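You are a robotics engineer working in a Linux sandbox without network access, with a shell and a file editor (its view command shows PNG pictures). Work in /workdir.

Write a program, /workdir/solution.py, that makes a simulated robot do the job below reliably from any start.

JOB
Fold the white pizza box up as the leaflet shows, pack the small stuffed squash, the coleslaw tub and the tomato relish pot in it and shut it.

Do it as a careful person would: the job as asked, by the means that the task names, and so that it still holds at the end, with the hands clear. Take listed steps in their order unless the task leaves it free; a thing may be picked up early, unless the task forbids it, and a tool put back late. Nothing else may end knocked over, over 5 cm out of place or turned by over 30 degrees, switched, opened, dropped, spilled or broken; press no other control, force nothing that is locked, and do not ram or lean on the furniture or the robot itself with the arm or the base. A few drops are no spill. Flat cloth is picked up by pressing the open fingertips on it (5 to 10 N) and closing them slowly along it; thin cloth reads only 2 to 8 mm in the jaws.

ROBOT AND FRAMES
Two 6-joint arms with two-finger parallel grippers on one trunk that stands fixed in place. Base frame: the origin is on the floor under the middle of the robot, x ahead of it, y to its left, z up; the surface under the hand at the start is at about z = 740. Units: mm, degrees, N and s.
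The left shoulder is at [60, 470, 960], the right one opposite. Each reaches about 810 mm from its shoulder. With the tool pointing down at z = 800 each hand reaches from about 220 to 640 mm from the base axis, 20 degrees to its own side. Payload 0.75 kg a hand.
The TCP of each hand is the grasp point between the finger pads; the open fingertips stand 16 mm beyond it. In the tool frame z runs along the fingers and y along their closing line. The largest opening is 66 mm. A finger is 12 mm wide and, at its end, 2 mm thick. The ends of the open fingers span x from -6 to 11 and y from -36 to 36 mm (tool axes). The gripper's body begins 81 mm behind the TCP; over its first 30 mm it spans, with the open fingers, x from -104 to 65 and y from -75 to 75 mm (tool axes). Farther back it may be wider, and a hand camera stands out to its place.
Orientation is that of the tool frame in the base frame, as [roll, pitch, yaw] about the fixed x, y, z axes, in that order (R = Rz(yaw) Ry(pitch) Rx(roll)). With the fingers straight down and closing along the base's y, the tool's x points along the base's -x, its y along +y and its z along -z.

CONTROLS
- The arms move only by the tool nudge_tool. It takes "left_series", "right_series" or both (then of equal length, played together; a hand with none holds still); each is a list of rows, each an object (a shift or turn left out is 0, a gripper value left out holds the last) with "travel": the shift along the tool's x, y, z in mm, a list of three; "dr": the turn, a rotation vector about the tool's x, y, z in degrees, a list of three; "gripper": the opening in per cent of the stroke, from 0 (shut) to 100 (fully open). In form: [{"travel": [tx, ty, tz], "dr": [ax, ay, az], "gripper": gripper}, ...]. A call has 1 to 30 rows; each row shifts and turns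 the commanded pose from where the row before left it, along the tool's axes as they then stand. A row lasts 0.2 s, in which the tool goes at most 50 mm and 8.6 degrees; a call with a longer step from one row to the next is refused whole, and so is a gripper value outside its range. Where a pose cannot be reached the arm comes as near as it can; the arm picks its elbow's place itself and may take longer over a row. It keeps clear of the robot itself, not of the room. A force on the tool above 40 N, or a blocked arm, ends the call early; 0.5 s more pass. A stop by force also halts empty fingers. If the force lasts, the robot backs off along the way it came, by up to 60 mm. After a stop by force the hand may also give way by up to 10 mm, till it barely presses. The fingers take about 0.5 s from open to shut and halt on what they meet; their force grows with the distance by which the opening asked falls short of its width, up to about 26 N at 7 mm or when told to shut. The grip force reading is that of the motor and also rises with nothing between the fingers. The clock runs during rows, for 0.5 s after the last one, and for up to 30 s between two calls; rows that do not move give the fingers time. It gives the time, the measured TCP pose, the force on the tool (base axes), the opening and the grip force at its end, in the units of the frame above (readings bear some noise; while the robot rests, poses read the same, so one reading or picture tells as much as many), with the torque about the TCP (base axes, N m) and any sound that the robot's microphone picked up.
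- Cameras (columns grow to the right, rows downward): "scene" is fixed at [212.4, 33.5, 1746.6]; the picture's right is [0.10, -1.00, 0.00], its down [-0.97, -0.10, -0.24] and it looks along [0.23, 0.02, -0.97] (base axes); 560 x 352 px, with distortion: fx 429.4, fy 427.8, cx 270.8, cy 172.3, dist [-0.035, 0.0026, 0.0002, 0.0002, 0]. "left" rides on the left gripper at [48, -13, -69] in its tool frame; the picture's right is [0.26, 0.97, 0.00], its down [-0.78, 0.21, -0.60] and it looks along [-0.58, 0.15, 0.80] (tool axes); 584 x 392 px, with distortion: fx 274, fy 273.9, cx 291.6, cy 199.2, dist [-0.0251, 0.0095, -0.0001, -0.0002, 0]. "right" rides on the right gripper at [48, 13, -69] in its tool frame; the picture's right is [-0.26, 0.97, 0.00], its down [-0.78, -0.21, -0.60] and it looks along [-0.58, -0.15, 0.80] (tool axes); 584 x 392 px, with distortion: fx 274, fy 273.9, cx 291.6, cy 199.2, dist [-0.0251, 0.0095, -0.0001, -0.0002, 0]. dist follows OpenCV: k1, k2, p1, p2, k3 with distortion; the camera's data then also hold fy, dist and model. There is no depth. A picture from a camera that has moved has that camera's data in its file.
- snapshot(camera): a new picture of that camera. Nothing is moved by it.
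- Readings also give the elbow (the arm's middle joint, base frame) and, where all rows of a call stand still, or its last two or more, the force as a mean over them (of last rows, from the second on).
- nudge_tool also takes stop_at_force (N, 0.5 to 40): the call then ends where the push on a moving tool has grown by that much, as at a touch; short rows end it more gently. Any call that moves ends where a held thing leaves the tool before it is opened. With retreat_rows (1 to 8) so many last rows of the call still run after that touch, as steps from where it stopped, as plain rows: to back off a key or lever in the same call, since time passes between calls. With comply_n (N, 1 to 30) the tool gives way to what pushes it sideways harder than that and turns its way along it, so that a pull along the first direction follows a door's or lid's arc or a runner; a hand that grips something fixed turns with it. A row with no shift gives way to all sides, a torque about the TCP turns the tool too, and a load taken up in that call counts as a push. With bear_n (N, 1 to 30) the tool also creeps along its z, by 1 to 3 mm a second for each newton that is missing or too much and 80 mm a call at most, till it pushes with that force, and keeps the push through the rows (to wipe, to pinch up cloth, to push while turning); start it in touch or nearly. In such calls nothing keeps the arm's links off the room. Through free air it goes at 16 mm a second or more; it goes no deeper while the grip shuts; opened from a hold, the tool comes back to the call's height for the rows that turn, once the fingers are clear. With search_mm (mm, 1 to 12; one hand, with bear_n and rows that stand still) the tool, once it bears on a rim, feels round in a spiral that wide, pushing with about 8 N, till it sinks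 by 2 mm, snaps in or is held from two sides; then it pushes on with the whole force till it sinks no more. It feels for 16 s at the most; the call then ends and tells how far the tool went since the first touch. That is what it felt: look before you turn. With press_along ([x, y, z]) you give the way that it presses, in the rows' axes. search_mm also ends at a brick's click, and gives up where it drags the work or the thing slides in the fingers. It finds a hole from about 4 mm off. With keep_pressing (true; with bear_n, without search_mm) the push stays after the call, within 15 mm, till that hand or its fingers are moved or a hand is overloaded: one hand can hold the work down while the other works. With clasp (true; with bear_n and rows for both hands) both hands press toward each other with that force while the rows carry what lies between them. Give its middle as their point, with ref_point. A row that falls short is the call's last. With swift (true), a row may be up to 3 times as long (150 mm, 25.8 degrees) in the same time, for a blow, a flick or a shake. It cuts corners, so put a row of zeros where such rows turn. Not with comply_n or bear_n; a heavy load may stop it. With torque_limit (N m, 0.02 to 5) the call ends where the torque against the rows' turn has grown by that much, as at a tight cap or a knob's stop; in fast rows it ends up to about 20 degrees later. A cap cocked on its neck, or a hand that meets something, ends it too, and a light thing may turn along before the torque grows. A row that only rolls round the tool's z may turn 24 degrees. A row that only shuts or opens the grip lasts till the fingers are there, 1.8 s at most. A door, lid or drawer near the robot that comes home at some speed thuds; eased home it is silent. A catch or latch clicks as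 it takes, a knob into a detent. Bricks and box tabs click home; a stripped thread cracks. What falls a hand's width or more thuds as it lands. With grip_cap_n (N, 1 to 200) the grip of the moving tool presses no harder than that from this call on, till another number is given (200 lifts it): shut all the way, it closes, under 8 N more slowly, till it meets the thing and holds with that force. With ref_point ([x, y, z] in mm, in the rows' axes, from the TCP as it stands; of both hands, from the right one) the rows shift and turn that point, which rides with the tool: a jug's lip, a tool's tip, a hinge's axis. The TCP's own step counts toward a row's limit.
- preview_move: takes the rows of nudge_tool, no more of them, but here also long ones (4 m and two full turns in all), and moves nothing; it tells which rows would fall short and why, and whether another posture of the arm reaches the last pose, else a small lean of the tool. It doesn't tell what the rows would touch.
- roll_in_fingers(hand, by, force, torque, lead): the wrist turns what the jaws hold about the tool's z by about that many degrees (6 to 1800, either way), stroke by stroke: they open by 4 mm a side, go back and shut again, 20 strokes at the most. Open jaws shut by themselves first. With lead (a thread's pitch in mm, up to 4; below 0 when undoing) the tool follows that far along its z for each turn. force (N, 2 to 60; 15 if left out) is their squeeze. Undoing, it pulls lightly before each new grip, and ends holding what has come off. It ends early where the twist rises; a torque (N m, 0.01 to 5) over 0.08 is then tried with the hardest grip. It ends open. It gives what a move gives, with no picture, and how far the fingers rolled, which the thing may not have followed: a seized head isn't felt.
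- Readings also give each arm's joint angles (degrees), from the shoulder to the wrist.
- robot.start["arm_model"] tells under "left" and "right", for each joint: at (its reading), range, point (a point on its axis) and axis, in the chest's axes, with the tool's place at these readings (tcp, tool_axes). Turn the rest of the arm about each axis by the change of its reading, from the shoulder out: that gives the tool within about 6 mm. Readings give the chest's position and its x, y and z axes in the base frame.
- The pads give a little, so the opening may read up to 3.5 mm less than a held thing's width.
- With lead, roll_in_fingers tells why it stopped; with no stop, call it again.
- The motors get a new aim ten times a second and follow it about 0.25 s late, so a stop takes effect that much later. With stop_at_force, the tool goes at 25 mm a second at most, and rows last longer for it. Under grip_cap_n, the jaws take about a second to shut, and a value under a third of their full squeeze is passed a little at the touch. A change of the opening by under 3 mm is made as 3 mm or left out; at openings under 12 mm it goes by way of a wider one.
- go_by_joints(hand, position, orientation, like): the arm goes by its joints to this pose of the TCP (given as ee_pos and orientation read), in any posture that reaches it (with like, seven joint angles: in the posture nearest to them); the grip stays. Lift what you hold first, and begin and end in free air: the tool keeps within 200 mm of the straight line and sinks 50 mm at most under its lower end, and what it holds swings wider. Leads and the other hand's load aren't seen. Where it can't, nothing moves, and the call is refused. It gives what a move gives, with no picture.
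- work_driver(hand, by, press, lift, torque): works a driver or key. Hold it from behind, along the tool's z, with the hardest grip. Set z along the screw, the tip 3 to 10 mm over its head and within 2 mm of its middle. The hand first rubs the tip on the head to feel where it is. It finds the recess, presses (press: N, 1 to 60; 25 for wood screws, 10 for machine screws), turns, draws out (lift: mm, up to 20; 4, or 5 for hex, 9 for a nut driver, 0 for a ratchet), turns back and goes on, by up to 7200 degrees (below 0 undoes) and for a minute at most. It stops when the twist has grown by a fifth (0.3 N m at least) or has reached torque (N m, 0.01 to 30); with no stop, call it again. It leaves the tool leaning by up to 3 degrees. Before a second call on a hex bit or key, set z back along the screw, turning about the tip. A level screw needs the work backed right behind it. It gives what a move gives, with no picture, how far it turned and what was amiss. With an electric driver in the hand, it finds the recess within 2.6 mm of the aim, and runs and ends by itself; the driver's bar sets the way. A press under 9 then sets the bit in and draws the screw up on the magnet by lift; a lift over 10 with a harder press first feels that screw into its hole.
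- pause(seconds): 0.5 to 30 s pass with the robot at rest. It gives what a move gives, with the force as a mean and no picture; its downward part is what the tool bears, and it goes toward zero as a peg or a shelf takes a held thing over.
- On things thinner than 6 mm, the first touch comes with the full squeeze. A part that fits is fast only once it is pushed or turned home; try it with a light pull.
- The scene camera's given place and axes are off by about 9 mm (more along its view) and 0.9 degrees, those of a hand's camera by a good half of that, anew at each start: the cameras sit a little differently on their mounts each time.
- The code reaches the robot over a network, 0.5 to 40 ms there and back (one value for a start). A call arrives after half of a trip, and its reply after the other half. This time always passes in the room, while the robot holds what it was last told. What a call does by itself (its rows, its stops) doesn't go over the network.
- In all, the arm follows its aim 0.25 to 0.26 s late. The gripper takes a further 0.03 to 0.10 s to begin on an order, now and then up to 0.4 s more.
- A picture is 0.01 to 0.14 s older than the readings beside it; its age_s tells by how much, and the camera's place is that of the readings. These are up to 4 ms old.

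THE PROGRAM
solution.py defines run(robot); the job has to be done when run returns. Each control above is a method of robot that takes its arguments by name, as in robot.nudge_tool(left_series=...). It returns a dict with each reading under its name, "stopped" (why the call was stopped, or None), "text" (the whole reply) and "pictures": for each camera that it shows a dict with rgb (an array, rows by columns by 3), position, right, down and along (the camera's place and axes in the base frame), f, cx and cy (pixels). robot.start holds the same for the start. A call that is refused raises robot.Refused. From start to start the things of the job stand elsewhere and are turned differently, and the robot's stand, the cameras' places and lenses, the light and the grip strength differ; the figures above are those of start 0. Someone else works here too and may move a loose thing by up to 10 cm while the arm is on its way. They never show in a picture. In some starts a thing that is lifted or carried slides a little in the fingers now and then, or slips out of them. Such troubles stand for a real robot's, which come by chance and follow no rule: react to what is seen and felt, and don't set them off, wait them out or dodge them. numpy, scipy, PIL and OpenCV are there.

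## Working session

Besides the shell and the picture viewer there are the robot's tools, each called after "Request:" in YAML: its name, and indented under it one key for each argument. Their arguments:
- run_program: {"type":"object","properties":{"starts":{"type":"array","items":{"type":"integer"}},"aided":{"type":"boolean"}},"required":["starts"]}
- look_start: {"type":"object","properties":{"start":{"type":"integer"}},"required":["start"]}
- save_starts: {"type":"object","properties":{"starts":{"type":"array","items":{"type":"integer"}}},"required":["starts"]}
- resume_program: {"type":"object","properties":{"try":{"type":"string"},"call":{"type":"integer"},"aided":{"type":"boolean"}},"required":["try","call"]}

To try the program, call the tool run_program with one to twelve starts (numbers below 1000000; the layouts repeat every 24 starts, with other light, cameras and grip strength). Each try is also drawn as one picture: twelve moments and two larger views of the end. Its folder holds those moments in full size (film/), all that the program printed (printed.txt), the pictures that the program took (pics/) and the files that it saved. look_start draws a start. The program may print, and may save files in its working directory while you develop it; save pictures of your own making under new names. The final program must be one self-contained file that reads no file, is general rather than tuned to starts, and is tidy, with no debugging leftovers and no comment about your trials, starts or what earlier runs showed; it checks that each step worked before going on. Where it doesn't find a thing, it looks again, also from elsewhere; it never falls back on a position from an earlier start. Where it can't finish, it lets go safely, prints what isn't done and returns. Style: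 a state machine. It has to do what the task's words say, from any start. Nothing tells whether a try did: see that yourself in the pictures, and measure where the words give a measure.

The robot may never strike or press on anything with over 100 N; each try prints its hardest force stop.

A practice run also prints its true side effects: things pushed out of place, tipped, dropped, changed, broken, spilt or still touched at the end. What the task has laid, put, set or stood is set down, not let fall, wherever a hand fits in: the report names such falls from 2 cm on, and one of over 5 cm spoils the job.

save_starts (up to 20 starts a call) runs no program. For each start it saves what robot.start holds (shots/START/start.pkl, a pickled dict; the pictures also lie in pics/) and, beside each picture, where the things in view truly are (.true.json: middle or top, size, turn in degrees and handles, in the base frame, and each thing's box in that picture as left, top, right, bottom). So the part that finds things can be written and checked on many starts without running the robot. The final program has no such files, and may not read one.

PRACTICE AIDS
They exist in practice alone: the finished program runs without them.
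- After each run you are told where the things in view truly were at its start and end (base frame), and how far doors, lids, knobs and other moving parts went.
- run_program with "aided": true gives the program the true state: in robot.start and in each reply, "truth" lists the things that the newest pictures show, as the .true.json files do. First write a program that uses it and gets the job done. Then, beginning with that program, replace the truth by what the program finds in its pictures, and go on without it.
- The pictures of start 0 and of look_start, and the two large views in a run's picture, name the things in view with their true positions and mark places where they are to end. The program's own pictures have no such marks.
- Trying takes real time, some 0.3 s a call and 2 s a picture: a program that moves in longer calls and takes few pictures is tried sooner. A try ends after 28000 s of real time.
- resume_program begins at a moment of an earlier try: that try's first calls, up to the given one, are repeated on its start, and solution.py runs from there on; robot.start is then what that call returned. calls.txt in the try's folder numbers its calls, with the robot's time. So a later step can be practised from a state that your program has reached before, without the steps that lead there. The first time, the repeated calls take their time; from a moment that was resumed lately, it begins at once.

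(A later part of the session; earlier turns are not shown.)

```bash
cd /workdir; ls; wc -l src/*.py; cat build.sh
```

```text
build.sh
dev
last.sh
mk.sh
mont.py
pics
res.py
runs
shots
solution.py
src
start0
sum.py
v
    92 src/a_geom.py
   339 src/b_arm.py
   172 src/c_card.py
   262 src/d_see.py
   109 src/e_room.py
   331 src/f_work.py
   324 src/g_fold.py
   186 src/h_lid.py
   228 src/i_pack.py
   112 src/j_main.py
  2155 total
#!/bin/bash
# build.sh [dev file]: core.py = library for offline tests; solution.py = library (+ dev hook)
cd /workdir; cat src/*.py > dev/core.py; cat src/*.py ${1:+dev/$1.py} > solution.py
```

```bash
cd /workdir; cat src/a_geom.py src/b_arm.py
```

```text
"""Fold the pizza box, pack the food into it and shut it.

The box is followed with a hinged model that is fitted to the edges in the pictures.
The right hand folds, the left hand packs, and both tuck the lid's wings in.
Lengths are in mm, angles in degrees and forces in N.
"""
import collections
import copy
import itertools
from typing import NamedTuple

import cv2
import numpy as np
from scipy.optimize import least_squares
from scipy.spatial import ConvexHull
from scipy.spatial.transform import Rotation

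X, Y, Z = np.eye(3)
NOWHERE = np.zeros(3)
TABLE = 740.0


class Setback(Exception):
    """A step could not be carried out; it may be tried again."""


# ---------------------------------------------------------------- geometry

def sind(a):
    return np.sin(np.radians(a))


def cosd(a):
    return np.cos(np.radians(a))


def atand(y, x):
    return np.degrees(np.arctan2(y, x))


def vec(*values):
    return np.array(values, float)


def norm(v):
    return np.linalg.norm(v, axis=-1)


def unit(v):
    return np.asarray(v, float) / norm(v)[..., None]


def wrap(a):
    return (a + 180) % 360 - 180


def turn(rotvec):
    return Rotation.from_rotvec(np.array(rotvec, float), degrees=True).as_matrix()


def rotvec(matrix):
    return Rotation.from_matrix(matrix).as_rotvec(degrees=True)


def about(axis, angle):
    """Rotation about the x, y or z axis (0, 1, 2) by an angle or an array of angles."""
    c, s = cosd(angle), sind(angle)
    i, j = (axis + 1) % 3, (axis + 2) % 3
    matrix = np.zeros(np.shape(c) + (3, 3))
    matrix[..., axis, axis] = 1
    matrix[..., i, i] = matrix[..., j, j] = c
    matrix[..., j, i], matrix[..., i, j] = s, -s
    return matrix


def squared_up(matrix):
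    u, _, v = np.linalg.svd(matrix)
    return u @ v


def frame(along, closing):
    """Tool orientation with the fingers along one direction, closing along the other."""
    z = unit(along)
    y = unit(np.asarray(closing, float) - z * (z @ closing))
    return np.column_stack([np.cross(y, z), y, z])


def lean(heading, tilt):
    """Tool orientation with the camera facing a heading and the fingers tilted toward it."""
    ahead = vec(cosd(heading), sind(heading), 0)
    return frame(ahead * sind(tilt) - Z * cosd(tilt), np.cross(Z, ahead))


# ---------------------------------------------------------------- arms

OPEN = 66.0
UPPER_ARM, FOREARM, HAND_LENGTH, ELBOW_OFFSET = 305.94, 300.0, 200.0, 11.31
SHOULDER = {1: vec(60, -470, 960), -1: vec(60, 470, 960)}
JOINT_LOW = vec(-174, -103, 25, -174, 8, -174)
JOINT_HIGH = vec(174, 69, 176, 174, 125, 174)
BACKLASH = vec(.14, .66, .4, .1, .2, .15)
COMPLIANCE = vec(.8, .17, .3, .6, .25, 1.5)  # degrees per N m
PLATFORM_FRONT, PLATFORM_TOP = 172.0, 842.0
HULL = np.array([(x, y * s, z) for x, y, z in [(3, 36, 15), (0, 49, -30), (0, 58, -55), (0, 76, -81), (40, 53, -81),
                                                (57, 10, -81), (-40, 53, -81), (-104, 35, -105), (-104, 35, -160),
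                                                (70, 50, -160)] for s in (-1, 1)], float)


def off_platform(points):
    """How far points are from the platform that the robot stands on."""
    return np.maximum(points[..., 0] - PLATFORM_FRONT, 3 * (points[..., 2] - PLATFORM_TOP))


def fingertip(finger, width):
    """End of a finger (+1 or -1 along the tool's y, 0 midway) in the tool frame."""
    return vec(3.1, finger * width / 2, 14.6)


def nominal_mount(side):
    """Place and axes (right, down, along) of a hand's camera in the tool frame."""
    axes = np.array([[-.259 * side, .966, 0], [-.776, -.208 * side, -.596], [-.576, -.154 * side, .803]])
    return vec(48, 13 * side, -69), squared_up(axes.T)


class Way(NamedTuple):
    """A waypoint: where a fingertip is to be, and how the hand stands and pushes there."""
    point: np.ndarray
    axes: np.ndarray
    width: float = OPEN
    finger: int = 0
    push: np.ndarray = NOWHERE
    grip: float = None  # the opening to ask for, where it is less than the width held

    def tcp(self):
        return self.point - self.axes @ fingertip(self.finger, self.width)

    def shifted(self, by):
        return self._replace(point=self.point + by)

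    def placed(self, box):
        """This waypoint of the box's frame in the room."""
        return self._replace(point=box.at(*self.point), axes=box.axes @ self.axes, push=box.axes @ self.push)


def forward(side, joints):
    q = np.moveaxis(joints, -1, 0)
    waist = about(2, side * q[0])
    elbow = SHOULDER[side] + UPPER_ARM * (waist @ about(1, q[1] + ELBOW_OFFSET))[..., 2]
    forearm = waist @ about(1, q[1] + q[2])
    axes = forearm @ about(2, side * q[3]) @ about(1, q[4]) @ about(2, side * q[5])
    return elbow + FOREARM * forearm[..., 2] + HAND_LENGTH * axes[..., 2], axes


def inverse(side, tcp, axes):
    """Joint angles for a pose or an array of poses; out of reach, the elbow comes out straight."""
    wrist = tcp - HAND_LENGTH * axes[..., 2] - SHOULDER[side]
    waist = atand(wrist[..., 1], wrist[..., 0])
    c = np.clip((norm(wrist) ** 2 - UPPER_ARM ** 2 - FOREARM ** 2) / (2 * UPPER_ARM * FOREARM), -1, 1)
    bend = np.degrees(np.arccos(c))
    upper = atand(norm(wrist[..., :2]), wrist[..., 2]) - atand(FOREARM * sind(bend), UPPER_ARM + FOREARM * c)
    m = np.swapaxes(about(2, waist) @ about(1, upper + bend), -1, -2) @ axes
    return np.stack([side * waist, upper - ELBOW_OFFSET, bend + ELBOW_OFFSET,
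                     side * atand(m[..., 1, 2], m[..., 0, 2]),
                     np.degrees(np.arccos(np.clip(m[..., 2, 2], -1, 1))),
                     side * atand(m[..., 2, 1], -m[..., 2, 0])], -1)


def sag(side, q, push):
    """How far the joints must be driven on for the fingertips to push with this force."""
    tcp = forward(side, q)[0]
    levers = np.array([forward(side, q + step)[0] - tcp for step in np.eye(6) * .01])
    return COMPLIANCE * (levers @ push) / 1000 / np.radians(.01)


class Aim(NamedTuple):
    """What a hand has been told."""
    joints: np.ndarray
    sent: tuple
    width: float
    grip: float
    play: np.ndarray = np.zeros(6)
    sag: np.ndarray = np.zeros(6)
    push: np.ndarray = NOWHERE


class Hand:
    """One arm: its readings, its calibration and the rows that take it along waypoints."""

    def __init__(self, name, reading):
        self.name = name
        self.side = 1 if name == "right" else -1
        self.camera = nominal_mount(self.side)
        self.offsets, self.shift = np.zeros(6), NOWHERE
        self.calibrated = False
        self.amends, self.twist = NOWHERE, np.eye(3)  # what the last picture or touch adds to the calibration
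        self.caution = 0  # reach that is given up after moves have fallen short
        self.read(reading)
        self.restart()

    def read(self, reading):
        self.reading = (vec(*reading[self.name + "_ee_pos"]),
                        Rotation.from_euler("xyz", reading[self.name + "_orientation"], degrees=True).as_matrix())
        self.opening = reading[self.name + "_opening"]
        self.force = vec(*reading[self.name + "_contact_force"])
        self.joints = inverse(self.side, *self.reading)

    def restart(self):
        """After a stop the robot takes the measured pose as its command."""
        self.aim = Aim(self.joints, self.reading, self.opening, self.opening)
        self.bias, self.bias_gain = np.zeros(6), np.ones(6)

    def pose(self, joints=None):
        tcp, axes = forward(self.side, (self.joints if joints is None else joints) + self.offsets)
        return tcp + self.shift + self.amends, self.twist @ axes

    def solve(self, tcp, axes):
        return inverse(self.side, tcp - self.shift - self.amends, self.twist.T @ axes) - self.offsets

    def spare(self, tcps, axes):
        """About how many mm the joints have to spare along a row of poses, or along each of many rows."""
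        q = self.solve(tcps, axes)
        read_tcps, read_axes = forward(self.side, q)
        spare = np.minimum(np.minimum(q - JOINT_LOW, JOINT_HIGH - q) * [3, 6, 1.7, 2, 2, 2],
                           off_platform(read_tcps[..., None, :] + HULL @ np.swapaxes(read_axes, -1, -2)).min(-1)[..., None] - 2)
        return spare.min((-2, -1)) - self.caution - 500 * (np.abs(np.diff(q, axis=-2)).max((-2, -1), initial=0) > 150)

    def raised(self, by):
        """The hand has turned out to be so much higher than was thought."""
        self.amends = self.amends + Z * by

    def tip(self, finger=0):
        tcp, axes = self.pose()
        return tcp + axes @ fingertip(finger, self.opening)

    def here(self):
        """The present aim as a waypoint."""
        tcp, axes = self.pose(self.aim.joints)
        return Way(tcp + axes @ fingertip(0, self.aim.width), axes, self.aim.width,
                   grip=self.aim.grip if self.aim.grip < self.aim.width - 3 else None)

    def calibrate(self, sightings, box, known):
        """Fit the joints' offsets to pairs of joint readings and fits of a box that lay still. Returns that box.

        Unless its place is known, it is taken to lie where the readings put it on average.
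        """
        relative = [(fit.box.local(fit.view.pivot), fit.box.axes.T @ fit.view.axes @ self.camera[1].T, 1 / max(fit.blur, 1.5))
                    for _, fit in sightings]
        read = np.mean([forward(self.side, joints)[0] for joints, _ in sightings], 0)

        def misfit(x):
            there, poses = box.moved(x[9:11], x[11]), [forward(self.side, joints + x[:6]) for joints, _ in sightings]
            errors = [weight * np.append(there.at(*tcp) - pose[0] - x[6:9], 3 * rotvec(there.axes @ axes @ pose[1].T))
                      for (tcp, axes, weight), pose in zip(relative, poses)]
            away = np.mean([tcp for tcp, _ in poses], 0) + x[6:9] - read
            return np.concatenate([*errors, x[:6] / [1.5, 3, 3, 3, 3, 4], x[6:9] / 20, x[9:] * [1, 1, 4] if known else away[:2]])

        result = least_squares(misfit, np.zeros(12), loss="soft_l1", f_scale=1.5)
        if np.sqrt(np.mean(result.fun[:6 * len(sightings)] ** 2)) > 2.5:
            raise Setback(f"the {self.name} camera's pictures disagree")
        self.offsets, self.shift, self.calibrated = result.x[:6], result.x[6:9], True
        self.amends, self.twist = NOWHERE, np.eye(3)
        return box.moved(result.x[9:11], result.x[11])

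    def learn_bias(self):
        """At rest in free air, what the joints fall short by is added to later commands."""
        if norm(self.force) < 9:
            taken_up = np.abs(self.aim.play) > .95 * BACKLASH
            self.bias = self.bias + taken_up * self.bias_gain * (self.aim.joints - self.joints)
            self.bias_gain = np.where(taken_up, .6, self.bias_gain)

    def settle(self, push):
        """Take the pose that the hand has got to as its aim, and what it was told beyond that as this push."""
        self.aim = self.aim._replace(joints=self.joints, push=push, sag=sag(self.side, self.joints, push))
        self.bias = inverse(self.side, *self.aim.sent) - self.joints - self.aim.play - self.aim.sag

    def rows(self, ways, step, swing):
        """Rows for the waypoints, each with the aim that holds after it."""
        aim, due, rows = self.aim, self.aim.grip, []
        for way in ways:
            start, (tcp, axes) = aim, self.pose(aim.joints)
            spin, point = rotvec(axes.T @ way.axes), tcp + axes @ fingertip(way.finger, aim.width)
            loaded = np.any(way.push) or np.any(aim.push)
            count = max(norm(way.tcp() - tcp) / step, norm(spin) / swing, norm(way.push - aim.push) / 7,
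                        abs(way.width - aim.width) / (11 if loaded else OPEN), 1)
            count = int(np.ceil(count - 1e-6))
            for u in np.arange(1, count + 1) / count:
                target = Way(point + u * (way.point - point), axes @ turn(spin * u),
                             start.width + u * (way.width - start.width), way.finger,
                             (1 - u) * start.push + u * way.push)
                row, aim = self._row(aim, target)
                aim = self._with_grip(row, aim, due if way.grip is None else way.grip, 3)
                due = target.width if way.grip is None else way.grip
                rows.append((row, aim))
        row = {"travel": [0, 0, 0]}
        aim = self._with_grip(row, aim, due, 2)
        return rows + [(row, aim)] * ("gripper" in row)

    def _row(self, aim, way):
        """One row, with the joints' play and sag under the push added to the command."""
        q = self.solve(way.tcp(), way.axes)
        beyond = np.maximum(JOINT_LOW - q, q - JOINT_HIGH)
        if np.any((beyond > 0) & (beyond > np.maximum(JOINT_LOW - aim.joints, aim.joints - JOINT_HIGH) + .2)):
            raise Setback(f"the {self.name} arm does not reach there")
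        give = sag(self.side, q, way.push) if np.any(way.push) else np.zeros(6)
        play = np.clip(aim.play + 1.5 * (q - aim.joints), -BACKLASH, BACKLASH)
        play = np.clip(play + 1.5 * (give - aim.sag), -BACKLASH, BACKLASH)
        tcp, axes = forward(self.side, q + give + play + self.bias)
        sent_tcp, sent_axes = aim.sent
        travel, spin = sent_axes.T @ (tcp - sent_tcp), rotvec(sent_axes.T @ axes)
        excess = max(1, norm(spin) / 8.5, norm(travel) / 49)
        travel, spin = travel / excess, spin / excess
        sent = sent_tcp + sent_axes @ travel, sent_axes @ turn(spin)
        return {"travel": travel.tolist(), "dr": spin.tolist()}, Aim(q, sent, way.width, aim.grip, play, give, way.push)

    @staticmethod
    def _with_grip(row, aim, opening, least):
        opening = OPEN if opening > OPEN - 3.5 else max(opening, 0)
        if abs(opening - aim.grip) < least:
            return aim
        row["gripper"] = float(100 * opening / OPEN)
        return aim._replace(grip=opening)


class Body:
    """Both hands and the robot's calls."""

    def __init__(self, robot):
        self.robot = robot
        self.left, self.right = Hand("left", robot.start), Hand("right", robot.start)
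        self.hands = {-1: self.left, 1: self.right}
        self.heard = ""

    def _take(self, reply):
        for hand in self.hands.values():
            hand.read(reply)
        self.heard += "".join(line for line in reply["text"].splitlines() if line.startswith("heard"))

    def wait(self, seconds):
        self._take(self.robot.pause(seconds=seconds))

    def picture(self, camera):
        return self.robot.snapshot(camera=camera)["pictures"][camera]

    def go(self, paths, step=35, swing=8, free=False, **options):
        """Take each hand along its waypoints; tells whether the move ran to its end."""
        series = {hand: hand.rows(ways, step, swing) for hand, ways in paths.items()}
        length = max(map(len, series.values()))
        for rows in series.values():
            rows += [({"travel": [0, 0, 0]}, rows[-1][1])] * (length - len(rows))
        for first in range(0, length, 30):
            parts = {hand: rows[first:first + 30] for hand, rows in series.items()}
            reply = self.robot.nudge_tool(**{hand.name + "_series": [row for row, _ in rows]
                                             for hand, rows in parts.items()}, **options)
            self._take(reply)
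            for hand, rows in parts.items():
                hand.aim = rows[-1][1]
            fell_short = "out of reach" in reply["text"]
            if reply["stopped"] or fell_short:
                for hand in parts:
                    hand.restart()
                    hand.caution += 4 * fell_short
                if fell_short:
                    raise Setback("a move fell short")
                return False
        if free:
            for hand in series:
                hand.learn_bias()
        return True

    def move(self, hand, ways, **options):
        return self.go({hand: ways}, **options)

    def bear(self, hand, ways, each=3, **options):
        """Waypoints under load, a few to a call, with the robot keeping up the downward push."""
        for first in range(0, len(ways), each):
            part = ways[first:first + each]
            press = -part[-1].push[2]
            keep = {"bear_n": float(press - 4), "press_along": (-part[len(part) // 2].axes[2]).tolist()}
            if not self.move(hand, part, swing=6, **(keep if press >= 18 and hand.aim.push[2] < -12 else {}), **options):
                return False
        return True

    def glide(self, hand, ways, **options):
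        """A move through free air, which nothing should stop."""
        if not self.move(hand, ways, free=True, **options):
            raise Setback(f"the {hand.name} hand met something")

    def home_in(self, hand, ways, within=1.5, **options):
        """Glide along the waypoints and take out what the hand then stands beside the last one."""
        self.glide(hand, ways, **options)
        for _ in range(2):
            if norm((hand.pose()[0] - ways[-1].tcp()) * [1, 1, .5]) > within and norm(hand.force) < 9:
                hand.bias = hand.bias + .8 * (hand.aim.joints - hand.joints)
                self.move(hand, ways[-1:])

    def route(self, hand, way, height):
        """Waypoints up to a height above the table, over by the joints, and down to the waypoint."""
        start = hand.here()
        ends = [w.shifted(Z * max(0, TABLE + height - w.point[2])) for w in (start, way)]
        first, last = (np.clip(hand.solve(w.tcp(), w.axes), JOINT_LOW + 1, JOINT_HIGH - 1) for w in ends)
        ways = []
        for u in np.linspace(0, 1, int(np.abs(last - first).max() / 20) + 2):
            tcp, axes = hand.pose(first + u * (last - first))
            point = tcp + axes @ fingertip(0, 0)
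            point[2] = max(point[2], min(ends[0].point[2], ends[1].point[2]) - 5)
            ways.append(start._replace(point=point, axes=axes))
        return ways + [way]

    def travel(self, hand, way, height=80):
        if norm(hand.tip(way.finger) - way.point) > 60:
            hand.amends, hand.twist = NOWHERE, np.eye(3)
        self.glide(hand, self.route(hand, way, height) + [way], step=45)

    def park(self, hands, height):
        """Draw hands back in front of their shoulders, clear of the work and of the scene camera's view."""
        spots = {hand: Way(vec(330, -540 * hand.side, 990), lean(0, 0)) for hand in hands}
        paths = {hand: self.route(hand, way, height) for hand, way in spots.items() if norm(hand.tip() - way.point) > 40}
        if paths and not self.go(paths, step=45, free=True):
            raise Setback("a hand met something")

    def let_go(self):
        """Open the hands that are down at the work and draw them up out of it."""
        for hand in self.hands.values():
            way = hand.here()._replace(grip=None)
            if way.point[2] < TABLE + 230:
                opened = way._replace(width=min(OPEN, hand.opening + 25))
                back = opened.shifted(-30 * way.axes[:, 2])
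                try:
                    self.move(hand, [opened, opened, back, back.shifted(Z * 70), back.shifted(Z * 70)._replace(width=OPEN)], step=20)
                except (Setback, self.robot.Refused):
                    hand.restart()
```

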